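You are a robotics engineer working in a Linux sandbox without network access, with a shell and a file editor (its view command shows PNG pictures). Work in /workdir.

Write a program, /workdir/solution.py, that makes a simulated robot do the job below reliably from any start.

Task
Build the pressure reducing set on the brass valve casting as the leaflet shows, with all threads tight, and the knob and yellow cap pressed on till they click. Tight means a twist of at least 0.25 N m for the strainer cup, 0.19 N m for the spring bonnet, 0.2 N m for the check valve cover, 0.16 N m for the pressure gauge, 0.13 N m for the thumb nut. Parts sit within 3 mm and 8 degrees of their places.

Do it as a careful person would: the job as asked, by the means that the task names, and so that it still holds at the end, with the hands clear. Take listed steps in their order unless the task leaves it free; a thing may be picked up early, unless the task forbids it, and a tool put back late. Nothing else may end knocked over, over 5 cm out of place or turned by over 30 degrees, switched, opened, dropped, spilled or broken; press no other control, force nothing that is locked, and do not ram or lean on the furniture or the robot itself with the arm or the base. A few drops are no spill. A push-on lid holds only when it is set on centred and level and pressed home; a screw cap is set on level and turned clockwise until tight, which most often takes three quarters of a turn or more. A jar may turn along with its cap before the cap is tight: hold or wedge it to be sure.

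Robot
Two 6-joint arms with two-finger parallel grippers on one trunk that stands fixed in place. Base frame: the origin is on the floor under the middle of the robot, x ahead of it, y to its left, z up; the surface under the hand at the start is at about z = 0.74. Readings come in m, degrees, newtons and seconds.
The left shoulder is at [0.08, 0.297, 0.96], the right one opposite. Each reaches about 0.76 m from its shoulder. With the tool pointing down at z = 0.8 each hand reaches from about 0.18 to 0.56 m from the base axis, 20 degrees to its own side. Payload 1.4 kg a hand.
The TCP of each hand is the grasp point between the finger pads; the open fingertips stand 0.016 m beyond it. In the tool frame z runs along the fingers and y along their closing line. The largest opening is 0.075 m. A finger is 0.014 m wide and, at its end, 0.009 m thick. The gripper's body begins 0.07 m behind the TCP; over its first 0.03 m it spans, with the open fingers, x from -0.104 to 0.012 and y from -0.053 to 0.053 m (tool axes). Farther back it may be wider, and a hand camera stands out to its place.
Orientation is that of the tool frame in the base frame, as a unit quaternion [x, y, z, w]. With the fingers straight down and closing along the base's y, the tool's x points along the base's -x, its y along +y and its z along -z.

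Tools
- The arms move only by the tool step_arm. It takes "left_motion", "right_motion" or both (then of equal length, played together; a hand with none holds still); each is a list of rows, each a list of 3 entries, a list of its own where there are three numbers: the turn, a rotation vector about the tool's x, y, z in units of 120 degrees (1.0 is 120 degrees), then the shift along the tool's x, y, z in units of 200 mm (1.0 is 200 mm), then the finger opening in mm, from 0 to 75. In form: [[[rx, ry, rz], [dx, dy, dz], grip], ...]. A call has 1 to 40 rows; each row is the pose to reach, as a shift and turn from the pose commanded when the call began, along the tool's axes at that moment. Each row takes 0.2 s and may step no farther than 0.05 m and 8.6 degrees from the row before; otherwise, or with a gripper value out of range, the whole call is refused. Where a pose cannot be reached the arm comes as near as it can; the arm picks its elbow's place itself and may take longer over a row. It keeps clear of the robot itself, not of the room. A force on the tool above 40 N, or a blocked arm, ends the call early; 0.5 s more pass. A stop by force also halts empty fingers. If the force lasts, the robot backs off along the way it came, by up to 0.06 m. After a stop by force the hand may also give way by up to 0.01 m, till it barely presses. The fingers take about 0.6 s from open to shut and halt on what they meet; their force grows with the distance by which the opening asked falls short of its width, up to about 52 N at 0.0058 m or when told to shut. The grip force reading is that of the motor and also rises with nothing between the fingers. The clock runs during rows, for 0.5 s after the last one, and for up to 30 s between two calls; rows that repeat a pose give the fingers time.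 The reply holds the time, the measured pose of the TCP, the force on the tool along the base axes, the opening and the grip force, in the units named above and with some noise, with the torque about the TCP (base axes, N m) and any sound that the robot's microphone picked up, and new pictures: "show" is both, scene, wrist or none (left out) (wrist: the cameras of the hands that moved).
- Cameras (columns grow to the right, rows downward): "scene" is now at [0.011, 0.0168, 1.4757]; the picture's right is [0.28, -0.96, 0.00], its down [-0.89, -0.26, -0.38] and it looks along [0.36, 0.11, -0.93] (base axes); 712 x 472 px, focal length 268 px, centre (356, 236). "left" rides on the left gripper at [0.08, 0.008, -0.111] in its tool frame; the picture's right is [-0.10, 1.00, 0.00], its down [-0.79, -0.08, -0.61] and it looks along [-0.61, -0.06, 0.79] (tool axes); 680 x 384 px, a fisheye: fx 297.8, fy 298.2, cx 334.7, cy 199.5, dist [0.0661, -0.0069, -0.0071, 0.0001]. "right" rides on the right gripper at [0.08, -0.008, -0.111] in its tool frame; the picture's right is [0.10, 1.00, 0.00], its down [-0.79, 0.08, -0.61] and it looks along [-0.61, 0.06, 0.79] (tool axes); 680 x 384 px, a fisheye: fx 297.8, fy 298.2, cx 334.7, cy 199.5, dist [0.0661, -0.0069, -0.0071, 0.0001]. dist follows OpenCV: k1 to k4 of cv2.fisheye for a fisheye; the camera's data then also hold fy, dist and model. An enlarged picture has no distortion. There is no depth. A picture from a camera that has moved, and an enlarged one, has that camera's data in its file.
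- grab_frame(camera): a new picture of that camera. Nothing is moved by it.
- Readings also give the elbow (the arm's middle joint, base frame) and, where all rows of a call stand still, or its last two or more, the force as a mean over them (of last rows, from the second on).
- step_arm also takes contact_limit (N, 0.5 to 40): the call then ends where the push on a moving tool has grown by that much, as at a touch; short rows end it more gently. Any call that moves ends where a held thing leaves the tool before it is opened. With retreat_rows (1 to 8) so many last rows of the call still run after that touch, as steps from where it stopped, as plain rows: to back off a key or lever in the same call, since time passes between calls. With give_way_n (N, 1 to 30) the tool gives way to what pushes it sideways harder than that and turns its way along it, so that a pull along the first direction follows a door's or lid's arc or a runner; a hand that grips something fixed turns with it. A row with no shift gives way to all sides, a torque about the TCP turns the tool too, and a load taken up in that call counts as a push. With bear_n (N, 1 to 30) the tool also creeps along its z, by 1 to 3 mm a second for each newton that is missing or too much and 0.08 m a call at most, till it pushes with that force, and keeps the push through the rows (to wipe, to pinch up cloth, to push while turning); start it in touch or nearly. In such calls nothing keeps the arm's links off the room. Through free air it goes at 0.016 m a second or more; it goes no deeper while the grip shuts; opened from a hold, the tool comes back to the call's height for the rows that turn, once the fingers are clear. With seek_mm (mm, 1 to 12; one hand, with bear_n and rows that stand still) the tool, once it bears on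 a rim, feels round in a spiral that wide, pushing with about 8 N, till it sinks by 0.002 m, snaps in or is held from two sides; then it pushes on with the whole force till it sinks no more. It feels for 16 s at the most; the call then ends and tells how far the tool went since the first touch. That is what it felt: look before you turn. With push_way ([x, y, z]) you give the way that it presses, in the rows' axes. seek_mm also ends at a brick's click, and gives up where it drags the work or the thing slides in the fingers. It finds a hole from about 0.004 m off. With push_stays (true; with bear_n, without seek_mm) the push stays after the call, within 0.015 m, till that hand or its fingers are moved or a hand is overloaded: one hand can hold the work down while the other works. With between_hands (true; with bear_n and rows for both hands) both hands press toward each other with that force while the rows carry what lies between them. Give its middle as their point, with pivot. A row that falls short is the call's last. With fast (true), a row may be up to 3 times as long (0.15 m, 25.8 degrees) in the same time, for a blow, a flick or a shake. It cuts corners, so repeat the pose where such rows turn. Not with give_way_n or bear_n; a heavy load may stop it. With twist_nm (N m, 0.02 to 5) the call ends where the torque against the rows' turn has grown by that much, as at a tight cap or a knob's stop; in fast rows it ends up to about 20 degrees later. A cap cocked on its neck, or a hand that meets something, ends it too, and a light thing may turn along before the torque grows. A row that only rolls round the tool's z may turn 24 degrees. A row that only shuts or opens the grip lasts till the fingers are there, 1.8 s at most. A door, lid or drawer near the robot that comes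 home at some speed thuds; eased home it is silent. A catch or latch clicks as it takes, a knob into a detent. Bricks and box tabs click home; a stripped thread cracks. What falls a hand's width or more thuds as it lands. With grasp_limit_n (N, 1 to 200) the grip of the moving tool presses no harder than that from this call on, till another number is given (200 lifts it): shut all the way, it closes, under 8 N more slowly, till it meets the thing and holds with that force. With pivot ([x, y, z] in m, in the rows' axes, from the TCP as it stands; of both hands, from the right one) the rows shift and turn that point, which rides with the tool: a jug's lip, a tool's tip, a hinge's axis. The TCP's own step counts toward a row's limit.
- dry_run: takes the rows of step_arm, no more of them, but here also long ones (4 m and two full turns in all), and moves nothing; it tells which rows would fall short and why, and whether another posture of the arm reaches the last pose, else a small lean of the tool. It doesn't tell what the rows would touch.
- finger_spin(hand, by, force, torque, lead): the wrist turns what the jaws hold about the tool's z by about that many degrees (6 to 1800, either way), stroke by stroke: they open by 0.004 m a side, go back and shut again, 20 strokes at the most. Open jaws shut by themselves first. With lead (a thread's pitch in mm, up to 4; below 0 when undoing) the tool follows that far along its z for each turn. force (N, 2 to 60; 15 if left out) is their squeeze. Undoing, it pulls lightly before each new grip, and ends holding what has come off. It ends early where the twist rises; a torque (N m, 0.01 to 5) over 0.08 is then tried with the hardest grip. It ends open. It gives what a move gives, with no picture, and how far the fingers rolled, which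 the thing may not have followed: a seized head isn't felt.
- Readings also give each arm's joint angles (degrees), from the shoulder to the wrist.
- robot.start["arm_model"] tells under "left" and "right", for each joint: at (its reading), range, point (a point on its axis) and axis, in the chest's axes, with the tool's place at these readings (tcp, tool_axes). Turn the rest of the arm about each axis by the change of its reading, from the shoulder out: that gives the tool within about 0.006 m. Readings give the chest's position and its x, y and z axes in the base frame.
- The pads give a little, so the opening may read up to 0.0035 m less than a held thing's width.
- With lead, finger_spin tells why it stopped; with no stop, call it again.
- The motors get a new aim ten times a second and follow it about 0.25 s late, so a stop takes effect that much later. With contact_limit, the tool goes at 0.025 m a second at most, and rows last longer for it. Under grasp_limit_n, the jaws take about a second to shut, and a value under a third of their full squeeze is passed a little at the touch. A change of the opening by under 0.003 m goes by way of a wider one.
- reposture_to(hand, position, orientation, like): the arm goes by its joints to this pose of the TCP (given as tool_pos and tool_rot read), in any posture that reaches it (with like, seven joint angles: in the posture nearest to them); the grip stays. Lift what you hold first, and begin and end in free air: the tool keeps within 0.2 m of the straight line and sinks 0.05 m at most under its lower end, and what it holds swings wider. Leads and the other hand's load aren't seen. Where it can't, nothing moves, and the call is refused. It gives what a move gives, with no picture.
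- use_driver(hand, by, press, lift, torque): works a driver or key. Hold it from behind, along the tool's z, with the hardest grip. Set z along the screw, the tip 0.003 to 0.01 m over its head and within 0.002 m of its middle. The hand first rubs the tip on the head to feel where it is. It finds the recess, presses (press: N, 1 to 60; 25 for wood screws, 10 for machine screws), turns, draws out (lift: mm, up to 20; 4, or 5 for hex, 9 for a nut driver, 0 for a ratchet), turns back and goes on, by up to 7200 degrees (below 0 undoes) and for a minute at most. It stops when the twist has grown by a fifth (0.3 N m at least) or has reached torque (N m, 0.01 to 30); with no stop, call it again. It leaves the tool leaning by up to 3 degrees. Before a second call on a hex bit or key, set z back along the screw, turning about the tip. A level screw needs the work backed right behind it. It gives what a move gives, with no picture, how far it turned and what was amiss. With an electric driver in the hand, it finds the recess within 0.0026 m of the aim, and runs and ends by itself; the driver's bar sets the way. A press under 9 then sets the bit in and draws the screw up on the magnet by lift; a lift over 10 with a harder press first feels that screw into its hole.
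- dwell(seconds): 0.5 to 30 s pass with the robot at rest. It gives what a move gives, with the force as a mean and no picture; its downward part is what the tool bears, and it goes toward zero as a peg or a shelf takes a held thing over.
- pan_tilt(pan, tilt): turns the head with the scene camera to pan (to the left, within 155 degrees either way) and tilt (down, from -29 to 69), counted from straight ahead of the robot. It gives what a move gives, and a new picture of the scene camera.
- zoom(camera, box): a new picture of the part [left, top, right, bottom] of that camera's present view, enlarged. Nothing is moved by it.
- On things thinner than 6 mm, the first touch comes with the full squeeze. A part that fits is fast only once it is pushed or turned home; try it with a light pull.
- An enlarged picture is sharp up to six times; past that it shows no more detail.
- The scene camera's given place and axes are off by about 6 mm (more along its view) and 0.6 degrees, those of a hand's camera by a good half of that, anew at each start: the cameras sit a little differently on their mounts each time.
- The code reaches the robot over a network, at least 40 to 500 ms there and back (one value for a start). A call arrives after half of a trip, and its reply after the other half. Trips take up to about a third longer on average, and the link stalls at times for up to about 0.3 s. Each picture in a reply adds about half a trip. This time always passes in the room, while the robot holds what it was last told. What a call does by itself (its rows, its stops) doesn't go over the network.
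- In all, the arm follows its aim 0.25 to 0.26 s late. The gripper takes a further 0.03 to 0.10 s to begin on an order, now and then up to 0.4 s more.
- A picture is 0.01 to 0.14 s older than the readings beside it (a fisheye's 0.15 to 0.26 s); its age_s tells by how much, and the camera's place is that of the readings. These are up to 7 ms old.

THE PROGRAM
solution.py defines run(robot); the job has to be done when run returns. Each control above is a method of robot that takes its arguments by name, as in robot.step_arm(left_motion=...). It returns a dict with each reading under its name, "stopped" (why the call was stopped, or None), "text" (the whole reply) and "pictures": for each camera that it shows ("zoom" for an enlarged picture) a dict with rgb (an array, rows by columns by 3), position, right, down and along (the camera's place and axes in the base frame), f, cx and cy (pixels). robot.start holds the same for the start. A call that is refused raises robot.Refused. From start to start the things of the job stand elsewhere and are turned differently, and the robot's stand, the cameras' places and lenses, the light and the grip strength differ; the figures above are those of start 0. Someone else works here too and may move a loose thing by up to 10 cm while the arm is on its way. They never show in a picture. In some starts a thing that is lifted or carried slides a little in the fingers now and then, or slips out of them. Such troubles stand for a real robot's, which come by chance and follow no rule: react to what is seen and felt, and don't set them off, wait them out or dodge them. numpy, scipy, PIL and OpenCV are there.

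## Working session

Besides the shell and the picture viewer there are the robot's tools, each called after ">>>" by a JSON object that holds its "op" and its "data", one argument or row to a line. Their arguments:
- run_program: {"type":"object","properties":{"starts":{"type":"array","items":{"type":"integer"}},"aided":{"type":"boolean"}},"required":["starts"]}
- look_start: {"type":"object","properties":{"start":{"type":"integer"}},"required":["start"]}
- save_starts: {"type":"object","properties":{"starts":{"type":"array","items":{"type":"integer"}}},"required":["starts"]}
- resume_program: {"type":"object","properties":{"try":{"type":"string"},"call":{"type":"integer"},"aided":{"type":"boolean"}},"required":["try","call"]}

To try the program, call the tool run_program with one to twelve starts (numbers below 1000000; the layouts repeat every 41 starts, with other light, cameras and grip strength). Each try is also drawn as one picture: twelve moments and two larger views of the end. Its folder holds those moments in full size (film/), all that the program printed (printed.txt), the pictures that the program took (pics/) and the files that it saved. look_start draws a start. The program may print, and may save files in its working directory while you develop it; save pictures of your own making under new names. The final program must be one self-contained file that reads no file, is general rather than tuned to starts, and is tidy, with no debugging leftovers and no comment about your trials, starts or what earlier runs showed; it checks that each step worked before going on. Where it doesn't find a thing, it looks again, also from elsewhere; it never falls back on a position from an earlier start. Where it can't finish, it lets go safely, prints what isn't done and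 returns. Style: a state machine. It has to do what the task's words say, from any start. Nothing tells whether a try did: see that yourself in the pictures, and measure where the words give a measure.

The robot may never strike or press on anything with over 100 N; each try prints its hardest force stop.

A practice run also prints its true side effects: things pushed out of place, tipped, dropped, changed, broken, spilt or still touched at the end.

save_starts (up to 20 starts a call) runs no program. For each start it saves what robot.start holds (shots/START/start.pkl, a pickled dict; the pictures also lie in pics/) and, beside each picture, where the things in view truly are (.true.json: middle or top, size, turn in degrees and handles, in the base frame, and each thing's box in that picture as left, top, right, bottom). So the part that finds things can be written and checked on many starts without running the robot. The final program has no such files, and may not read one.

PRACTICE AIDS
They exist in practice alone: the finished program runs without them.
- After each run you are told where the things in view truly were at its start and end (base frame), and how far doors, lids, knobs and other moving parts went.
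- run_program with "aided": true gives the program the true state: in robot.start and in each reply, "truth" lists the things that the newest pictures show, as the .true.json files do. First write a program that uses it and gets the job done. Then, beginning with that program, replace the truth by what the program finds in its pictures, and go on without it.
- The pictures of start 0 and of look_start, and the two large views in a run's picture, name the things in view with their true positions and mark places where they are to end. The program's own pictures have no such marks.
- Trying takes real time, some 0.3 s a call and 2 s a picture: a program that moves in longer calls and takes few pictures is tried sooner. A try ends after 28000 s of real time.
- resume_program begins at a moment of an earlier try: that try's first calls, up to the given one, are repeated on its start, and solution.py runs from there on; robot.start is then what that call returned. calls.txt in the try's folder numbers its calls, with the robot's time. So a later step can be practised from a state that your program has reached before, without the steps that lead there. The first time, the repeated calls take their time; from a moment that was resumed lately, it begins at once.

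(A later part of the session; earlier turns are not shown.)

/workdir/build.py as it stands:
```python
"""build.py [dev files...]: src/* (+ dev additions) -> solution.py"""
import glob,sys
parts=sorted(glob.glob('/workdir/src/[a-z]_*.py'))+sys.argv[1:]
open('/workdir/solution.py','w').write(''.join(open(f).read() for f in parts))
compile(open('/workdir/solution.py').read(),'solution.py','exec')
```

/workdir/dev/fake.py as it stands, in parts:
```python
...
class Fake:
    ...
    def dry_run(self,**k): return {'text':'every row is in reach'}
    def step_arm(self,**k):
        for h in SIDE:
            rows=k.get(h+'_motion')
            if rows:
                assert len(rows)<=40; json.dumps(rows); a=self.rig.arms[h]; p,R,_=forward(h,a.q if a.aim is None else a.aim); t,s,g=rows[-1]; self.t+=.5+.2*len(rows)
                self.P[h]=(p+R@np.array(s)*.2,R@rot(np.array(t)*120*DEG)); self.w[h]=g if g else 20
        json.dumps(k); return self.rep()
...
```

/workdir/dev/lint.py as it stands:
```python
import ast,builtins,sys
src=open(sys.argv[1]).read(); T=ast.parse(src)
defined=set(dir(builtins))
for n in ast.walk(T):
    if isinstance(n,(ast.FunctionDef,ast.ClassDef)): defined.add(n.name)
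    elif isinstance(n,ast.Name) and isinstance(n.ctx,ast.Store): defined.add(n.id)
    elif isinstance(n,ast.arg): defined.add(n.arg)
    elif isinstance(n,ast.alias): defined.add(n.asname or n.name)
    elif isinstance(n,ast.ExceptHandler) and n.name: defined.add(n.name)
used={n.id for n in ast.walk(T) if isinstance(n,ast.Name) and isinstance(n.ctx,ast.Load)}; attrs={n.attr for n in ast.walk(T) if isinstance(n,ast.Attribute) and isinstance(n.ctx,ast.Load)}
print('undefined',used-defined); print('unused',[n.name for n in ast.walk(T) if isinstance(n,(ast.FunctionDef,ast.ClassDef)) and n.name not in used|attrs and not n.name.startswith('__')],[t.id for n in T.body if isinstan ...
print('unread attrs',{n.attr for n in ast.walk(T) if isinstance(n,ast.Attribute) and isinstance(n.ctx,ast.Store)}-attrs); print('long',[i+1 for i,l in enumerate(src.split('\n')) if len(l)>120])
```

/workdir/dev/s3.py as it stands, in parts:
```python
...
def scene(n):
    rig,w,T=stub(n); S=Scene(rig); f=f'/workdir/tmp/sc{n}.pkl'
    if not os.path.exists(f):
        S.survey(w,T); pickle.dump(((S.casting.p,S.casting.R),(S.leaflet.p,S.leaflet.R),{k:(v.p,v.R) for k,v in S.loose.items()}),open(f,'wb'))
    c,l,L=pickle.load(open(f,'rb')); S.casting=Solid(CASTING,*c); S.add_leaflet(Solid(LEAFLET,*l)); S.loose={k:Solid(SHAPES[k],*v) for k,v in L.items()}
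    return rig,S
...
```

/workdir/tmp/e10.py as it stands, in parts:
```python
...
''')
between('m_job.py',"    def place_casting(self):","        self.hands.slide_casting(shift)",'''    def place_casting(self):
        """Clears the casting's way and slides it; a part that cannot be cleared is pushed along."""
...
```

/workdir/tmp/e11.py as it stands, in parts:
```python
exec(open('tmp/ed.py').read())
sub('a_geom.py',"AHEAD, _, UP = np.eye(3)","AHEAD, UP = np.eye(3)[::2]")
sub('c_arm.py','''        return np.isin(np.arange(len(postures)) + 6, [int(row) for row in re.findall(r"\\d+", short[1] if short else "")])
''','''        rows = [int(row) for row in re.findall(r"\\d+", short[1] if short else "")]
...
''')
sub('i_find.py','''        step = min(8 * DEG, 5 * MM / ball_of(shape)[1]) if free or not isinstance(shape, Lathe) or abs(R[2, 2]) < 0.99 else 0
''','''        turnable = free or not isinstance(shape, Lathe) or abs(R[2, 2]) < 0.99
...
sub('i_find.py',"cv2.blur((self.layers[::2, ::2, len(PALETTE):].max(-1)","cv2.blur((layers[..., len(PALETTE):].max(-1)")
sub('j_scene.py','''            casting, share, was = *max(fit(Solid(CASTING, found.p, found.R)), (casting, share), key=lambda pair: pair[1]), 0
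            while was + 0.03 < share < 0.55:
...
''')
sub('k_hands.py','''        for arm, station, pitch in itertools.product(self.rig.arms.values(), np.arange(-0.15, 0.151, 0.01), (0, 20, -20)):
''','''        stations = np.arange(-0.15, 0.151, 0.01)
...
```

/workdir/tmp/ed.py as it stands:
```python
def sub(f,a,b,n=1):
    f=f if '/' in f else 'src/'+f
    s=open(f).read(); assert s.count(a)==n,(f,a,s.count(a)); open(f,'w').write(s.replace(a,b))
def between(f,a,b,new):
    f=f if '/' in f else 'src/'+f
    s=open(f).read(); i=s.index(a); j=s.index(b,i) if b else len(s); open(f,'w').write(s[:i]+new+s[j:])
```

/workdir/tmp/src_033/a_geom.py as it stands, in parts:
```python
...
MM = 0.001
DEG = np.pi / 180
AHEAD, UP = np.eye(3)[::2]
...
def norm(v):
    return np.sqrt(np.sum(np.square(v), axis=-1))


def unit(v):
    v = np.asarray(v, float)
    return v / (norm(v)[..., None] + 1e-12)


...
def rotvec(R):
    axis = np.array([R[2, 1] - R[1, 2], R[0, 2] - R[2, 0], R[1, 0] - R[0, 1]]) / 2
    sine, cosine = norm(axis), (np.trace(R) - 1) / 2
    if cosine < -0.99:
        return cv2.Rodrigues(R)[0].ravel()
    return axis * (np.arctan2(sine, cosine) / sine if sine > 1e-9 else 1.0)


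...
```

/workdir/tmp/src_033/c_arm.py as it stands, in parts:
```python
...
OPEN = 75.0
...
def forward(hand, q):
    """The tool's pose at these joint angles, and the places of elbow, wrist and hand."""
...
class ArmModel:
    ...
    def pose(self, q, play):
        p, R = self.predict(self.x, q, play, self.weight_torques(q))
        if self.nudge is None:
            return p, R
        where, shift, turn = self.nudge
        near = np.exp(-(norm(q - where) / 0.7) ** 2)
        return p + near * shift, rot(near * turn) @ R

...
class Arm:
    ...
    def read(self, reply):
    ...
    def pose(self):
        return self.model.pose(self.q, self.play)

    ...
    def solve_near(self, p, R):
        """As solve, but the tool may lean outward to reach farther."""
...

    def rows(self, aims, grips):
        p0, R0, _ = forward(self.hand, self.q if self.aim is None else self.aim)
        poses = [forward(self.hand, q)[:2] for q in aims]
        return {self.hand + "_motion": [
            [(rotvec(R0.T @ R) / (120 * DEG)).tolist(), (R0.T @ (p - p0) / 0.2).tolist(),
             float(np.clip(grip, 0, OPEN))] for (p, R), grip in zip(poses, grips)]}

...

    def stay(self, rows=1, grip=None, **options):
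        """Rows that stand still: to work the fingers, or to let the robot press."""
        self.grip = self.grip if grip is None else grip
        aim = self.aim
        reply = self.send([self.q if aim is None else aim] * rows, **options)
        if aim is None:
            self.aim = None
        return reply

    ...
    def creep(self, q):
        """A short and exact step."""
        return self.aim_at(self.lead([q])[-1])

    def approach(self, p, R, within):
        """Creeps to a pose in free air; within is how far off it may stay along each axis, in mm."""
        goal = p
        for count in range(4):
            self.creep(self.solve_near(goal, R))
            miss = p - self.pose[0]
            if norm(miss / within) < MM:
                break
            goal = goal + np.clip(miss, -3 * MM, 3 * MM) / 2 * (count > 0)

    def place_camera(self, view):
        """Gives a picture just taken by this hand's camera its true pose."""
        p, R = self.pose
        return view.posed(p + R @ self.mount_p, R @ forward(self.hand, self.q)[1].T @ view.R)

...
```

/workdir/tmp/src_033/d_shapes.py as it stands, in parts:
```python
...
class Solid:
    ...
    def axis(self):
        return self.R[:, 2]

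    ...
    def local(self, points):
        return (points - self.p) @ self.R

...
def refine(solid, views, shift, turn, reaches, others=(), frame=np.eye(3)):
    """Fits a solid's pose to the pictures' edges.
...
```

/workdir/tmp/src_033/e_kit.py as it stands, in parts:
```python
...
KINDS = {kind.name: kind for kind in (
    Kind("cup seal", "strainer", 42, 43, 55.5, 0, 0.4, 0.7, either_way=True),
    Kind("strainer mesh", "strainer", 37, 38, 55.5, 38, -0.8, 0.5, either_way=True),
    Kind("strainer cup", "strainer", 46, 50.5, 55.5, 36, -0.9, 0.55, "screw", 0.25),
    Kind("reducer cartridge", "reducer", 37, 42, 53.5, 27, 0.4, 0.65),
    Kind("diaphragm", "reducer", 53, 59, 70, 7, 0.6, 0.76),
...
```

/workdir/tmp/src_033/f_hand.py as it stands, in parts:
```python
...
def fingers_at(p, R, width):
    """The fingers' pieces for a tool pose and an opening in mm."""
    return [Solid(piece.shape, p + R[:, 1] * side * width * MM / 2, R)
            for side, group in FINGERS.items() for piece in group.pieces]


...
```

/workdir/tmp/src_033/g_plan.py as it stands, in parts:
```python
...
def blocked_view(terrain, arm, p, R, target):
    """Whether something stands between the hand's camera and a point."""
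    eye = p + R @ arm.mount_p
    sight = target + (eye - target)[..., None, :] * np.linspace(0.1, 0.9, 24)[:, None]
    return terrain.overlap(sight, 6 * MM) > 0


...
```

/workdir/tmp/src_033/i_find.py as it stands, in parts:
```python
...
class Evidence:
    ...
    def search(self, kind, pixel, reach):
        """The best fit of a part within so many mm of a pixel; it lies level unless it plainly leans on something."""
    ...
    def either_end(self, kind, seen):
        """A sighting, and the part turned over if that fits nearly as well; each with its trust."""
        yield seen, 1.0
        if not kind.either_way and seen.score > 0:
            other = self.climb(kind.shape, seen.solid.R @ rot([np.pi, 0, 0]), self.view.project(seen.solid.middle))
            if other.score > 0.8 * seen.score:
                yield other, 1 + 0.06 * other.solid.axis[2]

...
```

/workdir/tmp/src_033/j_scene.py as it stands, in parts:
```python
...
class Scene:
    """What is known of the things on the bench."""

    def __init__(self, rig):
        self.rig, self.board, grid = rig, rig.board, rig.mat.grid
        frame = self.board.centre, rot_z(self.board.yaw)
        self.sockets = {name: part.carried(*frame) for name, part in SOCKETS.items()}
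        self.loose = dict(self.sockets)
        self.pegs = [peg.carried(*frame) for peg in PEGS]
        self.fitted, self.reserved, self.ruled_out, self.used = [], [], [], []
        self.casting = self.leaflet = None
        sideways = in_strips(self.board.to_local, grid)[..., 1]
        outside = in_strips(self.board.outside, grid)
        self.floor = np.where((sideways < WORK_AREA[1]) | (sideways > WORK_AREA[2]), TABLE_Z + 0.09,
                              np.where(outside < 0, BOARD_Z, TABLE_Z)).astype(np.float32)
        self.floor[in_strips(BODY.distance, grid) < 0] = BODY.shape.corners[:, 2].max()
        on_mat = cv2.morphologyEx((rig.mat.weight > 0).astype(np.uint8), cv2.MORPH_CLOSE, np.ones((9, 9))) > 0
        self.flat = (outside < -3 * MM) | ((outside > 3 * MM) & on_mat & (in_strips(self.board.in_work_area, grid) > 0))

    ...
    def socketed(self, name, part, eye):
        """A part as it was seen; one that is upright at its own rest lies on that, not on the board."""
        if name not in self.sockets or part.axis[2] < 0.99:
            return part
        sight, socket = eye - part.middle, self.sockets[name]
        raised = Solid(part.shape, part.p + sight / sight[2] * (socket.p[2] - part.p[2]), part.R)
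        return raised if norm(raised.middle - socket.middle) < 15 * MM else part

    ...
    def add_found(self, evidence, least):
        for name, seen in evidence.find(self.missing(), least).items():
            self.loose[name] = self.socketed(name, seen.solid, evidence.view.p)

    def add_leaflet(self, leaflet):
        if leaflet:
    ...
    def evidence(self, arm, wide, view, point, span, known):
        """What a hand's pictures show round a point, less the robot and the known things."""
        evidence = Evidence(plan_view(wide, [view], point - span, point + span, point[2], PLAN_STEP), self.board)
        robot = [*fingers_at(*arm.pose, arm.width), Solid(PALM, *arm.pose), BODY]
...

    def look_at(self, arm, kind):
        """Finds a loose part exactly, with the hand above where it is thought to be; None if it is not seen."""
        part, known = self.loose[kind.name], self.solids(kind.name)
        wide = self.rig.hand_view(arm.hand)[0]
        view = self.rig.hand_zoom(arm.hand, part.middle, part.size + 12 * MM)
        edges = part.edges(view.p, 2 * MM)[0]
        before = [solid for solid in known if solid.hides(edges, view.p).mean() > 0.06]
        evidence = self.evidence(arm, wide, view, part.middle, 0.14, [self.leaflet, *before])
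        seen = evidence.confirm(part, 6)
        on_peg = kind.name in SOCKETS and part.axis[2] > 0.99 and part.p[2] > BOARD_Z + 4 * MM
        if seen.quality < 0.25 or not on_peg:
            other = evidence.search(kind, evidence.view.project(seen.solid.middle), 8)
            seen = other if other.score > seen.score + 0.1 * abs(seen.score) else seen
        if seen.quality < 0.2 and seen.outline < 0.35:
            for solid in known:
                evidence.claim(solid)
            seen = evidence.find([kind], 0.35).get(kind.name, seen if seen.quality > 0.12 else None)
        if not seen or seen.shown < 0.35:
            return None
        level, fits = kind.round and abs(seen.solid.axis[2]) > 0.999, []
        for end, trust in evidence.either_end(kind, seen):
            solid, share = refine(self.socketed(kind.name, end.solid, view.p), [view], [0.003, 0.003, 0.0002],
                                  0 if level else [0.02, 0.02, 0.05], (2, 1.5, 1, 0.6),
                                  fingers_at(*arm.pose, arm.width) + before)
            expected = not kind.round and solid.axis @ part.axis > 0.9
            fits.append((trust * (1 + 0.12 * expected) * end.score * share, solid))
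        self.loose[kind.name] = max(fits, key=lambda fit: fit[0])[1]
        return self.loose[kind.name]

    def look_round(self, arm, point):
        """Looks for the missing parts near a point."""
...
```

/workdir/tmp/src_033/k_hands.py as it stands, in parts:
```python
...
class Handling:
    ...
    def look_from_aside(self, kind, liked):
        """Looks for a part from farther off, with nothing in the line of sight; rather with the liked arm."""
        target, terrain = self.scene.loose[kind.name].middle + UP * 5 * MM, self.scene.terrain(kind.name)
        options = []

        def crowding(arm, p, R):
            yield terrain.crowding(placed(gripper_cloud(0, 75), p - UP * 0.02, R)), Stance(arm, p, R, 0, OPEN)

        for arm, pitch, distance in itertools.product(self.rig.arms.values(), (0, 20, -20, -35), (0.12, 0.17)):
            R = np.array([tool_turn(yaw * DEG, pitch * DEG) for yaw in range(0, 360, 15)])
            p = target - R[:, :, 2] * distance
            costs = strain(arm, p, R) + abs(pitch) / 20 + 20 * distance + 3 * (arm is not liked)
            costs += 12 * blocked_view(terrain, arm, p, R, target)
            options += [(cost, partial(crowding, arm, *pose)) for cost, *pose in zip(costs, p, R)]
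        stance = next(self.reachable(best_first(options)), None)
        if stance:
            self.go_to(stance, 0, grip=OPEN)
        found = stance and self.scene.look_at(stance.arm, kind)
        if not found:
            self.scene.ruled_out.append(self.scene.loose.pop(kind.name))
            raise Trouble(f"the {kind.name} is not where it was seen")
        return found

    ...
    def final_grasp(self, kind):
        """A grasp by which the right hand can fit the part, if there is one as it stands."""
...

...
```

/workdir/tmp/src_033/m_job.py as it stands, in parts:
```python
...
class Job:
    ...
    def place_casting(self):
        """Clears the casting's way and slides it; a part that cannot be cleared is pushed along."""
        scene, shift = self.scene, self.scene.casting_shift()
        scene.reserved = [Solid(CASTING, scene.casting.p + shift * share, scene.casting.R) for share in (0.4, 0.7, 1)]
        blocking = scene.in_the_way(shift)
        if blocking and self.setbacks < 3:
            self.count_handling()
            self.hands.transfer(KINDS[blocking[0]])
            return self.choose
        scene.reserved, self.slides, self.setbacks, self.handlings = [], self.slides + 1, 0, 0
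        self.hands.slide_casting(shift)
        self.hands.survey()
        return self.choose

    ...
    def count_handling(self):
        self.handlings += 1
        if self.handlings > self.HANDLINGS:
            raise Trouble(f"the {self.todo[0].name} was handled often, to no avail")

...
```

```bash
cd /workdir && grep -n "\.rows(" src/*.py dev/h.py dev/y.py; cat > tmp/e12.py <<'E'
exec(open('tmp/ed.py').read())
between('c_arm.py',"    def rows(self, aims, grips):","    def stay(self",'''    def rows(self, aims):
        p0, R0, _ = forward(self.hand, self.q if self.aim is None else self.aim)
        poses = [forward(self.hand, q)[:2] for q in aims]
        return [[(rotvec(R0.T @ R) / (120 * DEG)).tolist(), (R0.T @ (p - p0) / 0.2).tolist(),
                 float(np.clip(self.grip, 0, OPEN))] for p, R in poses]

    def blocked(self, postures):
        """Asks the robot which of these postures would meet its own body."""
        rows = self.rows([*np.linspace(self.q, postures[0], 7)[1:-1], *postures])
        for before, row in zip(rows, rows[1:]):
            past_half_turn = np.dot(before[0], row[0]) < -1
            if past_half_turn:
                row[0] = (row[0] - 3 * unit(np.array(row[0]))).tolist()
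        short = re.search(r"fall short: row ([\\d, ]+)", self.robot.dry_run(**{self.hand + "_motion": rows})["text"])
        numbers = [int(number) for number in re.findall(r"\\d+", short[1] if short else "")]
        return np.isin(np.arange(len(postures)) + 6, numbers)

    def send(self, aims, **options):
        reply = self.read(self.robot.step_arm(**{self.hand + "_motion": self.rows(aims)}, **options))
        self.aim = None if reply["stopped"] or "bear_n" in options or "out of reach" in reply["text"] else aims[-1]
        return reply

''')
between('c_arm.py',"        goal = p\n        for count in range(4):","    def place_camera",'''        goal, miss = p, p - self.pose[0]
        for count in range(5):
            self.creep(self.solve_near(goal, R))
            before, miss = miss, p - self.pose[0]
            if norm(miss / within) < MM:
                break
            overshot = miss @ before < 0
            goal = p - 0.4 * miss if overshot else goal + np.clip(miss, -3 * MM, 3 * MM) / 2 * (count > 0)

''')
# lever
sub('i_find.py',"if other.score > 0.8 * seen.score:","if other.score > 0.8 * seen.score or not kind.round:")
sub('i_find.py',"if not kind.either_way and seen.score > 0:","if not kind.either_way and (seen.score > 0 or not kind.round):")
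sub('j_scene.py','''        self.casting = self.leaflet = None
''','''        self.casting = self.leaflet = None
        self.side_known = True
''')
sub('j_scene.py','''            self.loose[name] = self.socketed(name, seen.solid, evidence.view.p)
''','''            self.loose[name] = self.socketed(name, seen.solid, evidence.view.p)
            self.side_known &= KINDS[name].round
''')
between('j_scene.py',"        level, fits = kind.round and","        self.loose[kind.name] = max(fits",'''        level, fits = kind.round and abs(seen.solid.axis[2]) > 0.999, []
        ends = list(evidence.either_end(kind, seen))
        if not kind.round:
            self.side_known &= seen.solid.R[:, 0] @ part.R[:, 0] > 0.8
            ends = [max(ends, key=lambda end: end[0].solid.axis @ part.axis)] if self.side_known else ends
        for end, trust in ends:
            solid, share = refine(self.socketed(kind.name, end.solid, view.p), [view], [0.003, 0.003, 0.0002],
                                  0 if level else [0.02, 0.02, 0.05], (2, 1.5, 1, 0.6),
                                  fingers_at(*arm.pose, arm.width) + before)
            fits.append((trust * end.score * share, solid))
''')
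sub('j_scene.py','''    """What is known of the things on the bench."""
''','''    """What is known of the things on the bench.

    Which side of the lever is up shows only in a look across it, so that is kept in mind while it lies as expected.
    """
''')
sub('k_hands.py','''        """Looks for a part from farther off, with nothing in the line of sight; rather with the liked arm."""
        target, terrain = self.scene.loose[kind.name].middle + UP * 5 * MM, self.scene.terrain(kind.name)
        options = []
''','''        """Looks for a part from farther off, clear of all else and across a lever; rather with the liked arm."""
        part, terrain, options = self.scene.loose[kind.name], self.scene.terrain(kind.name), []
        target = part.middle + UP * 5 * MM
''')
sub('k_hands.py','''            costs += 12 * blocked_view(terrain, arm, p, R, target)
''','''            costs += 12 * blocked_view(terrain, arm, p, R, target)
            if not kind.round:
                sight = part.local(p + R @ arm.mount_p) - part.local(target)
                costs += 20 * np.maximum(0.65 - np.abs(sight[:, 1]) / norm(sight), 0)
''')
sub('m_job.py','''        self.count_handling()
        grasp = self.hands.final_grasp(kind)
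''','''        self.count_handling()
        if not kind.round and not self.scene.side_known:
            self.hands.look_from_aside(kind, self.hands.right)
            self.scene.side_known = True
        grasp = self.hands.final_grasp(kind)
''')
sub('m_job.py','''        if self.handlings > self.HANDLINGS:
''','''        if self.handlings > self.HANDLINGS + 3 * self.setbacks:
''')
E
python3 tmp/e12.py; grep -n "def unit" -A3 src/a_geom.py; grep -n "def norm" -A3 src/a_geom.py; grep -n "def local" -A3 src/d_shapes.py; cat dev/h.py | head -60
```

```text
src/c_arm.py:201:        text = self.robot.dry_run(**self.rows(aims, [self.grip] * len(aims)))["text"]
src/c_arm.py:207:        reply = self.read(self.robot.step_arm(**self.rows(aims, [self.grip] * len(aims)), **options))
29:def unit(v):
30-    v = np.asarray(v, float)
31-    return v / (norm(v)[..., None] + 1e-12)
32-
25:def norm(v):
26-    return np.sqrt(np.sum(np.square(v), axis=-1))
27-
28-
186:    def local(self, points):
187-        return (points - self.p) @ self.R
188-
189-    def carried(self, p, R):


# ---- dev harness
import pickle, time, sys, io, os, json, traceback
np.set_printoptions(precision=2,suppress=True,linewidth=220)
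class Counted:
    def __init__(self,robot,n=0): self.__dict__.update(r=robot,n=n,start=robot.start,Refused=robot.Refused,last=robot.start,t=robot.start.get('t',0),truth={},f=open('CALLS.pkl','wb'),rig=None,npic=0)
    def __getattr__(self,k):
        f=getattr(self.r,k)
        def g(**kw):
            rep=f(**kw); self.n+=1; self.last=rep; self.t=rep.get('t',self.t)
            if rep.get('pictures'): self.npic=self.n
            for o in rep.get('truth') or []: self.truth[o['name']]=o
            pickle.dump((self.n,k,kw,{a:b for a,b in rep.items() if a!='pictures'},{h:a.aim for h,a in self.rig.arms.items()} if self.rig else None),self.f); self.f.flush()
            return rep
        return g
class _P(pickle.Pickler):
    def persistent_id(self,o):
        if isinstance(o,(int,float,str,tuple,list,dict,np.ndarray)): return None
        if isinstance(o,Counted): return 'robot'
        if isinstance(o,type) and globals().get(o.__name__) is o: return 'class:'+o.__name__
        if 'KINDS' in globals():
            for k,v in KINDS.items():
                if o is v: return 'kind:'+k
                if o is v.shape: return 'shape:'+k
            if o is CASTING: return 'class:CASTING'
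class _U(pickle.Unpickler):
    def persistent_load(self,k): return self.robot if k=='robot' else (KINDS[k[5:]] if k.startswith('kind:') else SHAPES[k[6:]] if k.startswith('shape:') else globals()[k[6:]])
    def find_class(self,m,n):
        return globals()[n] if n in globals() and isinstance(globals()[n],type) else super().find_class(m,n)
def stash(robot,obj,tag=''):
    with open(f'st_{robot.n}.pkl','wb') as f: _P(f).dump(obj)
    print(f'[stash {robot.n} t={robot.t:.0f} {tag}]')
def unstash(robot,folder,n):
    with open(f'/workdir/runs/{folder}/st_{n}.pkl','rb') as f:
        u=_U(f); u.robot=robot; robot.n=n; return u.load()
def keep(name,v):
    cv2.imwrite(name+'.png',v.rgb[:,:,::-1])
    json.dump(dict(position=v.p.tolist(),right=v.R[:,0].tolist(),down=v.R[:,1].tolist(),along=v.R[:,2].tolist(),f=v.f[0],fy=v.f[1],cx=v.centre[0],cy=v.centre[1],**({} if v.dist is None else dict(dist=v.dist.tolist(),model='fisheye'))),open(name+'.json','w'))
START=int(os.getcwd().split('start')[-1]) if 'start' in os.getcwd() else int(os.environ.get('START',1))
_out=open('OUT.txt','w',buffering=1); _print=print
def print(*a): _print(*a,file=_out)
```

```bash
cd /workdir && python3 build.py && python3 dev/lint.py solution.py; wc -l solution.py; diff -r tmp/src_033 src | head -200
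```

```text
undefined set()
unused [] []
unread attrs set()
long []
3119 solution.py
diff -r tmp/src_033/c_arm.py src/c_arm.py
191c191
<     def rows(self, aims, grips):
---
>     def rows(self, aims):
194,196c194,195
<         return {self.hand + "_motion": [
<             [(rotvec(R0.T @ R) / (120 * DEG)).tolist(), (R0.T @ (p - p0) / 0.2).tolist(),
<              float(np.clip(grip, 0, OPEN))] for (p, R), grip in zip(poses, grips)]}
---
>         return [[(rotvec(R0.T @ R) / (120 * DEG)).tolist(), (R0.T @ (p - p0) / 0.2).tolist(),
>                  float(np.clip(self.grip, 0, OPEN))] for p, R in poses]
200,204c199,206
<         aims = [*np.linspace(self.q, postures[0], 7)[1:-1], *postures]
<         text = self.robot.dry_run(**self.rows(aims, [self.grip] * len(aims)))["text"]
<         short = re.search(r"fall short: row ([\d, ]+)", text)
<         rows = [int(row) for row in re.findall(r"\d+", short[1] if short else "")]
<         return np.isin(np.arange(len(postures)) + 6, rows)
---
>         rows = self.rows([*np.linspace(self.q, postures[0], 7)[1:-1], *postures])
>         for before, row in zip(rows, rows[1:]):
>             past_half_turn = np.dot(before[0], row[0]) < -1
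>             if past_half_turn:
>                 row[0] = (row[0] - 3 * unit(np.array(row[0]))).tolist()
>         short = re.search(r"fall short: row ([\d, ]+)", self.robot.dry_run(**{self.hand + "_motion": rows})["text"])
>         numbers = [int(number) for number in re.findall(r"\d+", short[1] if short else "")]
>         return np.isin(np.arange(len(postures)) + 6, numbers)
207c209
<         reply = self.read(self.robot.step_arm(**self.rows(aims, [self.grip] * len(aims)), **options))
---
>         reply = self.read(self.robot.step_arm(**{self.hand + "_motion": self.rows(aims)}, **options))
305,306c307,308
<         goal = p
<         for count in range(4):
---
>         goal, miss = p, p - self.pose[0]
>         for count in range(5):
308c310
<             miss = p - self.pose[0]
---
>             before, miss = miss, p - self.pose[0]
311c313,314
<             goal = goal + np.clip(miss, -3 * MM, 3 * MM) / 2 * (count > 0)
---
>             overshot = miss @ before < 0
>             goal = p - 0.4 * miss if overshot else goal + np.clip(miss, -3 * MM, 3 * MM) / 2 * (count > 0)
diff -r tmp/src_033/i_find.py src/i_find.py
298c298
<         if not kind.either_way and seen.score > 0:
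---
>         if not kind.either_way and (seen.score > 0 or not kind.round):
300c300
<             if other.score > 0.8 * seen.score:
---
>             if other.score > 0.8 * seen.score or not kind.round:
diff -r tmp/src_033/j_scene.py src/j_scene.py
11c11,14
<     """What is known of the things on the bench."""
---
>     """What is known of the things on the bench.
> 
>     Which side of the lever is up shows only in a look across it, so that is kept in mind while it lies as expected.
>     """
20a24
>         self.side_known = True
94a99
>             self.side_known &= KINDS[name].round
132c137,141
<         for end, trust in evidence.either_end(kind, seen):
---
>         ends = list(evidence.either_end(kind, seen))
>         if not kind.round:
>             self.side_known &= seen.solid.R[:, 0] @ part.R[:, 0] > 0.8
>             ends = [max(ends, key=lambda end: end[0].solid.axis @ part.axis)] if self.side_known else ends
>         for end, trust in ends:
136,137c145
<             expected = not kind.round and solid.axis @ part.axis > 0.9
<             fits.append((trust * (1 + 0.12 * expected) * end.score * share, solid))
---
>             fits.append((trust * end.score * share, solid))
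diff -r tmp/src_033/k_hands.py src/k_hands.py
140,142c140,142
<         """Looks for a part from farther off, with nothing in the line of sight; rather with the liked arm."""
<         target, terrain = self.scene.loose[kind.name].middle + UP * 5 * MM, self.scene.terrain(kind.name)
<         options = []
---
>         """Looks for a part from farther off, clear of all else and across a lever; rather with the liked arm."""
>         part, terrain, options = self.scene.loose[kind.name], self.scene.terrain(kind.name), []
>         target = part.middle + UP * 5 * MM
151a152,154
>             if not kind.round:
>                 sight = part.local(p + R @ arm.mount_p) - part.local(target)
>                 costs += 20 * np.maximum(0.65 - np.abs(sight[:, 1]) / norm(sight), 0)
diff -r tmp/src_033/m_job.py src/m_job.py
88c88
<         if self.handlings > self.HANDLINGS:
---
>         if self.handlings > self.HANDLINGS + 3 * self.setbacks:
93a94,96
>         if not kind.round and not self.scene.side_known:
>             self.hands.look_from_aside(kind, self.hands.right)
>             self.scene.side_known = True
```

```bash
cd /workdir && cat dev/h.py dev/y.py dev/z.py; cat src/m_job.py
```

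```text
# ---- dev harness
import pickle, time, sys, io, os, json, traceback
np.set_printoptions(precision=2,suppress=True,linewidth=220)
class Counted:
    def __init__(self,robot,n=0): self.__dict__.update(r=robot,n=n,start=robot.start,Refused=robot.Refused,last=robot.start,t=robot.start.get('t',0),truth={},f=open('CALLS.pkl','wb'),rig=None,npic=0)
    def __getattr__(self,k):
        f=getattr(self.r,k)
        def g(**kw):
            rep=f(**kw); self.n+=1; self.last=rep; self.t=rep.get('t',self.t)
            if rep.get('pictures'): self.npic=self.n
            for o in rep.get('truth') or []: self.truth[o['name']]=o
            pickle.dump((self.n,k,kw,{a:b for a,b in rep.items() if a!='pictures'},{h:a.aim for h,a in self.rig.arms.items()} if self.rig else None),self.f); self.f.flush()
            return rep
        return g
class _P(pickle.Pickler):
    def persistent_id(self,o):
        if isinstance(o,(int,float,str,tuple,list,dict,np.ndarray)): return None
        if isinstance(o,Counted): return 'robot'
        if isinstance(o,type) and globals().get(o.__name__) is o: return 'class:'+o.__name__
        if 'KINDS' in globals():
            for k,v in KINDS.items():
                if o is v: return 'kind:'+k
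                if o is v.shape: return 'shape:'+k
            if o is CASTING: return 'class:CASTING'
class _U(pickle.Unpickler):
    def persistent_load(self,k): return self.robot if k=='robot' else (KINDS[k[5:]] if k.startswith('kind:') else SHAPES[k[6:]] if k.startswith('shape:') else globals()[k[6:]])
    def find_class(self,m,n):
        return globals()[n] if n in globals() and isinstance(globals()[n],type) else super().find_class(m,n)
def stash(robot,obj,tag=''):
    with open(f'st_{robot.n}.pkl','wb') as f: _P(f).dump(obj)
    print(f'[stash {robot.n} t={robot.t:.0f} {tag}]')
def unstash(robot,folder,n):
    with open(f'/workdir/runs/{folder}/st_{n}.pkl','rb') as f:
        u=_U(f); u.robot=robot; robot.n=n; return u.load()
def keep(name,v):
    cv2.imwrite(name+'.png',v.rgb[:,:,::-1])
    json.dump(dict(position=v.p.tolist(),right=v.R[:,0].tolist(),down=v.R[:,1].tolist(),along=v.R[:,2].tolist(),f=v.f[0],fy=v.f[1],cx=v.centre[0],cy=v.centre[1],**({} if v.dist is None else dict(dist=v.dist.tolist(),model='fisheye'))),open(name+'.json','w'))
START=int(os.getcwd().split('start')[-1]) if 'start' in os.getcwd() else int(os.environ.get('START',1))
_out=open('OUT.txt','w',buffering=1); _print=print
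def print(*a): _print(*a,file=_out)


# ---- dev logging wrappers (never changes what the program decides, but for skipping a part that fails)
import resource
def T_of(job,name,cam='right'):
    R=job.robot; t=R.truth.get(name); return t
def wrapm(cls,name,after=None,before=None):
    f=getattr(cls,name)
    def g(self,*a,**k):
        c=before(self,*a,**k) if before else None
        r=f(self,*a,**k)
        if after:
            try: after(self,r,c,*a,**k)
            except Exception: print('LOGERR',traceback.format_exc()[-400:])
        return r
    g.__name__=name; setattr(cls,name,g)
JOB=None; LASTV={}; REC=[]
def rec(tag,**k):
    """keeps the last wide+zoom poses (pictures are in pics/ by call number) and the scene"""
    S=JOB.scene; ps=lambda s:s and (s.p,s.R)
    REC.append(dict(tag=tag,n=JOB.robot.n,views=dict(LASTV),casting=ps(S.casting),fitted=list(S.fitted),loose={n:ps(s) for n,s in S.loose.items()},board=(S.board.centre,S.board.yaw),leaflet=ps(S.leaflet),
                    arms={h:(*a.pose,a.width) for h,a in JOB.rig.arms.items()},truth={o['name']:o for o in JOB.robot.last.get('truth') or []},alltruth=dict(JOB.robot.truth),models={h:a.model.x for h,a in JOB.rig.arms.items()},**k))
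    pickle.dump(REC,open('REC.pkl','wb'))
def _v(key,v): LASTV[key+'0']=LASTV.get(key); LASTV[key]=(JOB.robot.npic,v.p,v.R)
wrapm(Rig,'hand_view',lambda s,r,c,*a,**k:(_v('wide',r[0]),LASTV.__setitem__('mat',r[1])))
wrapm(Rig,'hand_zoom',lambda s,r,c,*a,**k:_v('zoom',r))
Q=[]
for _n in ('confirm','search','follow'): wrapm(Evidence,_n,lambda s,r,c,*a,_n=_n,**k:Q.append(f'{_n[0]}{r.quality:.2f}'))
SH=[]; _refine=refine
def refine(*a,**k): r=_refine(*a,**k); SH.append(round(float(r[1]),2)); return r
def clr(*a,**k): Q.clear(); SH.clear()
def off_of():
    return at_height(JOB.scene.casting.p-JOB.robot.truth['valve casting']['centre'],0) if 'valve casting' in JOB.robot.truth else np.zeros(3)
def a_survey(s,r,c,*a):
    print(f'SURVEY t {JOB.robot.t:.0f} missing',[k.name for k in s.missing()],'casting',s.casting.p[:2]*1000,f'{azimuth(s.casting.R[:,0])/DEG:.0f} sh {SH[0]}','tilted',{n:round(angle_between(p.axis,UP)/DEG) for n,p in s.loose.items() if p.axis[2]<.999},f'mem {resource.getrusage(0).ru_maxrss/1000:.0f}'); rec('survey')
wrapm(Scene,'survey',a_survey,clr)
wrapm(Scene,'look_round',lambda s,r,c,arm,pt:(print('  scan',arm.hand,pt[:2],[k.name for k in s.missing()]),rec('scan',point=pt)))
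_look_at=Scene.look_at
def look_at(self,arm,kind):
    clr(); was=self.loose[kind.name]
    f=None
    try: f=_look_at(self,arm,kind); return f
    finally:
        t=JOB.robot.truth.get(kind.name,{})
        print(f'  look {arm.hand[0]} {kind.name} mat {LASTV["mat"]:d}',*Q[:4],SH,'moved',f and (f.middle-was.middle)*1000,'tilt',f and round(angle_between(f.axis,UP)/DEG),t.get('tilt'),f'n {JOB.robot.n}'); rec('look',kind=kind.name,hand=arm.hand,was=(was.p,was.R))
Scene.look_at=look_at
_lac=Scene.look_at_casting
def look_at_casting(self,arm,wide,point,others):
    clr(); was=self.casting
    try: return _lac(self,arm,wide,point,others)
    finally:
        print(f'    port mat {LASTV["mat"]:d}',*Q,SH,'moved',(self.casting.at(was.local(point))-point)[:2]*1000,f'{wrap(azimuth(self.casting.R[:,0])-azimuth(was.R[:,0]))/DEG:.1f}'); rec('port',point=point,was=(was.p,was.R),kind=JOB.todo[0].name)
Scene.look_at_casting=look_at_casting
wrapm(Handling,'pick',lambda s,r,c,kind,g:print(f'  pick {g.arm.hand[0]} {kind.name} c {g.cost:.1f} lean {g.lean/DEG:.0f} at',g.p[:2],f'w {g.width:.0f}/{g.arm.width:.1f} ok {r} t {JOB.robot.t:.0f}'))
wrapm(Handling,'close_on',lambda s,r,c,kind,part,g:print('    closed at',(g.arm.pose[0]-g.p)*1000))
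wrapm(Fitting,'retake',None,lambda F,part:print('    RETAKE'))
wrapm(Handling,'put_down',lambda s,r,c:print('  put',s.scene.loose[s.kind.name].p,'q',s.lie))
wrapm(Handling,'slide_casting',lambda s,r,c,shift:print('  slid',shift*1000,(s.scene.casting.p-c)*1000),lambda s,shift:s.scene.casting.p.copy())
wrapm(Handling,'look_at_held',lambda s,r,c:(print('    held',SH,'d',(s.held.p-s.taken.p)*1000,'axis',s.held.axis[:2]/DEG),rec('held',kind=s.kind.name,held=(s.held.p,s.held.R),taken=(s.taken.p,s.taken.R))),clr)
def where(F): p,R=F.arm.pose; return ((p+R@F.offset-F.site.at(0))*1000).round(1)
wrapm(Fitting,'plan',lambda F,r,c,*a:print(f'    yaw {F.yaw/DEG:.0f} span {F.on/DEG:.0f} {F.back/DEG:.0f} d {norm((F.site.at(0)-base_of("right"))[:2])*1000:.0f}'))
TR=[]
wrapm(Fitting,'line_up',lambda F,r,c,*a:TR.append(f'L{where(F)}'))
wrapm(Fitting,'sink',lambda F,r,c,*a:TR.append(f'S{where(F)}'))
def a_enter(F,r,c): print('    enter',r,*TR,f'E{where(F)}' if 'mean force' in str(F.arm.reply.keys()) and F.arm.aim is None else '',f'start {F.kind.start*1000:.0f}',f'n {JOB.robot.n}'); TR.clear()
wrapm(Fitting,'enter',a_enter)
wrapm(Fitting,'stroke',lambda F,r,c,*a,**k:None if k.get('fast') else TR.append(f"{r[0]/DEG:.0f}{'!' if r[1] else ''}"))
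wrapm(Arm,'twist',lambda A,r,c,*a,**k:TR.append(f'{A.torque[2]*100:.0f}'))
wrapm(Fitting,'tighten',lambda F,r,c,*a:TR.append(f']{r} {F.screwed/DEG:.0f}'),lambda F,*a:TR.append('['))
_fasten=Fitting.fasten
def fasten(F):
    try: return _fasten(F)
    finally:
        if F.kind.fix: print('    fasten',F.fast,*TR,where(F),f'F {F.arm.reply["right_contact_force"][2]:.0f}')
        TR.clear()
Fitting.fasten=fasten
def true_seat(kind):
    R=JOB.robot; t={o['name']:o for o in R.last.get('truth') or []}.get(kind.name); c=R.truth.get('valve casting')
    if not t or not c: return None
    d=(np.array(t['centre'])-c['centre']-kind.port*heading(c['yaw']*DEG))[:2]*1000
    return d,(t['foot_top_z'][0]-.74-kind.seat)*1000,t['tilt']
def a_inspect(F,so,c,*a):
    n=len(np.arange(F.kind.seat,F.kind.mouth+2*MM,3*MM)); t=true_seat(F.kind); bad=t and ((F.kind.round and norm(t[0])>4) or abs(t[1])>2 or (t[2]>5 and not(F.kind.either_way and t[2]>175)))
    print('    SEEN',so and f'dz {(so.p[2]-TABLE_Z-F.kind.seat)*1000:.1f} tilt {angle_between(so.axis,UP)/DEG:.0f}',f'sh {max(SH[-n:]):.2f}','TRUE',t and f'{t[0]} dz {t[1]:.0f} tilt {t[2]}','BAD' if bad else '',f't {JOB.robot.t:.0f} n {JOB.robot.n}'); rec('check',kind=F.kind.name,true=t)
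wrapm(Fitting,'inspect',a_inspect)
_choose=Job.choose
def choose(self):
    if self.todo and getattr(self,'cur',None)!=self.todo[0].name:
        self.cur=self.todo[0].name; print(f'== {self.cur} t {self.robot.t:.0f}'); stash(self.robot,self,self.cur) if STASH else None
    if self.todo and self.todo[0].name==STOP_AT: return self.finish
    return _choose(self)
Job.choose=choose
_after=Job.after
def after(self,state,trouble):
    print('!!',state.__name__,str(trouble)[:200],f't {self.robot.t:.0f} n {self.robot.n}',self.robot.truth.get(self.todo[0].name) if self.todo else ''); TR and print('    tr',*TR); TR.clear()
    if SKIP and self.setbacks>=SKIP and state!=self.set_up and self.todo and self.setbacks<SKIP+3:
        print('SKIPPED',self.todo[0].name); self.fitting=None; del self.todo[0]; self.setbacks=self.handlings=0; self.hands.spurned.clear(); self.skips=getattr(self,'skips',0)+1
        if self.skips>3: self.todo=[]
        self.scene.missing=lambda S=self.scene:[k for k in self.todo if k.name not in S.loose]
        return self.recover if self.todo else self.finish
    return _after(self,state,trouble)
Job.after=after
def guard(f):
    def g(self):
        try: return f(self)
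        except (Trouble,self.robot.Refused): raise
        except Exception as e: print('CRASH',traceback.format_exc()[-1500:]); raise Trouble('crash '+repr(e))
    g.__name__=f.__name__; return g
for _n in ('set_up','choose','place_casting','clear_away','find','fetch','fit','check','revisit','advance','recover','finish'): setattr(Job,_n,guard(getattr(Job,_n)))
import fcntl,ctypes
_sv=Scene.survey
def survey(self,*a):
    with open('/workdir/tmp/lock','w') as L:
        fcntl.flock(L,fcntl.LOCK_EX)
        try: return _sv(self,*a)
        finally: ctypes.CDLL('libc.so.6').malloc_trim(0)
Scene.survey=survey
SKIP,STOP_AT,STASH=5,None,False
def run(robot):
    global JOB
    robot=Counted(robot); JOB=Job(robot); robot.rig=JOB.rig; JOB.run(); print(f'END t {robot.t:.0f} cpu {time.process_time():.0f}')
SKIP=7


# ---------------------------------------------------------------- the job

class Job:
    """The state machine: each state does one step and gives the state that follows."""

    SETBACKS, HANDLINGS = 7, 14

    def __init__(self, robot):
        self.robot, self.rig = robot, Rig(robot)
        self.scene = self.hands = self.fitting = None
        self.todo, self.uncalibrated = list(KINDS.values()), list(SIDE)
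        self.setbacks, self.handlings, self.slides, self.cleared = 0, 0, 0, []

    def run(self):
        state = self.set_up
        while state:
            try:
                state = state()
            except (Trouble, self.robot.Refused) as trouble:
                state = self.after(state, trouble)
        print("Not done: " + ", ".join(kind.name for kind in self.todo) if self.todo else "The set is built.")

    def after(self, state, trouble):
        print(f"Setback in {state.__name__}: {trouble}")
        self.setbacks += 1
        if state == self.finish or self.setbacks > self.SETBACKS + 2:
            return None
        return self.finish if self.setbacks > self.SETBACKS else self.set_up if state == self.set_up else self.recover

    def set_up(self):
        views = self.rig.head_views()
        self.scene = Scene(self.rig)
        self.hands = Handling(self.rig, self.scene)
        self.scene.survey(*views)
        while self.uncalibrated:
            self.rig.calibrate(self.uncalibrated[0])
            del self.uncalibrated[0]
        self.hands.search()
        return self.choose

    def choose(self):
        if not self.todo:
            return self.finish
        if not self.scene.fitted and self.slides < 3 and self.scene.casting_shift() is not None:
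            return self.place_casting
        if self.todo[0].name in self.scene.fitted:
            return self.revisit
        if self.endangered():
            return self.clear_away
        return self.fetch if self.todo[0].name in self.scene.loose else self.find

    def place_casting(self):
        """Clears the casting's way and slides it; a part that cannot be cleared is pushed along."""
        scene, shift = self.scene, self.scene.casting_shift()
        scene.reserved = [Solid(CASTING, scene.casting.p + shift * share, scene.casting.R) for share in (0.4, 0.7, 1)]
        blocking = scene.in_the_way(shift)
        if blocking and self.setbacks < 3:
            self.count_handling()
            self.hands.transfer(KINDS[blocking[0]])
            return self.choose
        scene.reserved, self.slides, self.setbacks, self.handlings = [], self.slides + 1, 0, 0
        self.hands.slide_casting(shift)
        self.hands.survey()
        return self.choose

    def endangered(self):
        """The parts for later that the casting could pen in, as it turns a little under the work."""
        return [name for name in self.scene.in_the_way(np.zeros(3), 0.025)
                if self.cleared.count(name) < 2 and name != self.todo[0].name]

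    def clear_away(self):
        name = self.endangered()[0]
        self.cleared.append(name)
        self.hands.transfer(KINDS[name])
        return self.choose

    def find(self):
        self.hands.survey()
        self.hands.search()
        if self.todo[0] in self.scene.missing():
            raise Trouble(f"the {self.todo[0].name} was not found")
        return self.choose

    def count_handling(self):
        self.handlings += 1
        if self.handlings > self.HANDLINGS + 3 * self.setbacks:
            raise Trouble(f"the {self.todo[0].name} was handled often, to no avail")

    def fetch(self):
        kind = self.todo[0]
        self.count_handling()
        if not kind.round and not self.scene.side_known:
            self.hands.look_from_aside(kind, self.hands.right)
            self.scene.side_known = True
        grasp = self.hands.final_grasp(kind)
        if grasp:
            return self.fit if self.hands.pick(kind, grasp) else self.choose
        self.hands.transfer(kind)
        return self.choose

    def fit(self):
        self.fitting = Fitting(self.hands, self.todo[0])
        self.fitting.run()
        return self.check

    def check(self):
        if not self.fitting.is_done(self.fitting.inspect()):
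            raise Trouble(f"the {self.todo[0].name} is not seen to be in its place")
        return self.advance

    def revisit(self):
        """Looks at a part that may have been left at its port, and deals with what is found.

        One that is not seen there is first sought on the bench, and then felt for at the port.
        """
        self.count_handling()
        fitting, kind = self.fitting, self.todo[0]
        part = fitting.inspect_again()
        if fitting.is_done(part):
            return self.advance
        fitting.sought = not (part or fitting.sought)
        if fitting.sought:
            self.scene.fitted.remove(kind.name)
            fitting.engaged = False
            return self.find
        fitting.retake(part or fitting.site.part(kind.start))
        return self.check

    def advance(self):
        del self.todo[0]
        self.hands.spurned.clear()
        self.scene.ruled_out.clear()
        self.scene.used.clear()
        self.fitting, self.setbacks, self.handlings = None, 0, 0
        return self.choose

    def make_safe(self):
        """Leaves both hands empty and raised."""
        hands, fitting = self.hands, self.fitting
        if hands.lost():
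            hands.held = None
        if hands.held and fitting and fitting.engaged:
            fitting.let_go()
        for arm in self.rig.arms.values():
            if arm.pose[0][2] < 0.92:
                arm.relax()
                if not hands.holds(arm) and arm.grip < arm.width:
                    arm.stay(grip=arm.width + 8)
                hands.rise(arm, 0.93 - arm.pose[0][2])
        if hands.held:
            self.fitting = None
            hands.put_down()

    def recover(self):
        """Gets clear; a part that left the fingers over its port is looked for there first."""
        self.make_safe()
        if self.fitting and self.fitting.arrived and self.fitting.kind in self.scene.missing():
            self.scene.fitted.append(self.fitting.kind.name)
        return self.find

    def finish(self):
        if self.hands and self.scene.casting:
            self.make_safe()
            for hand in SIDE:
                self.hands.retire(hand)


def run(robot):
    Job(robot).run()
```

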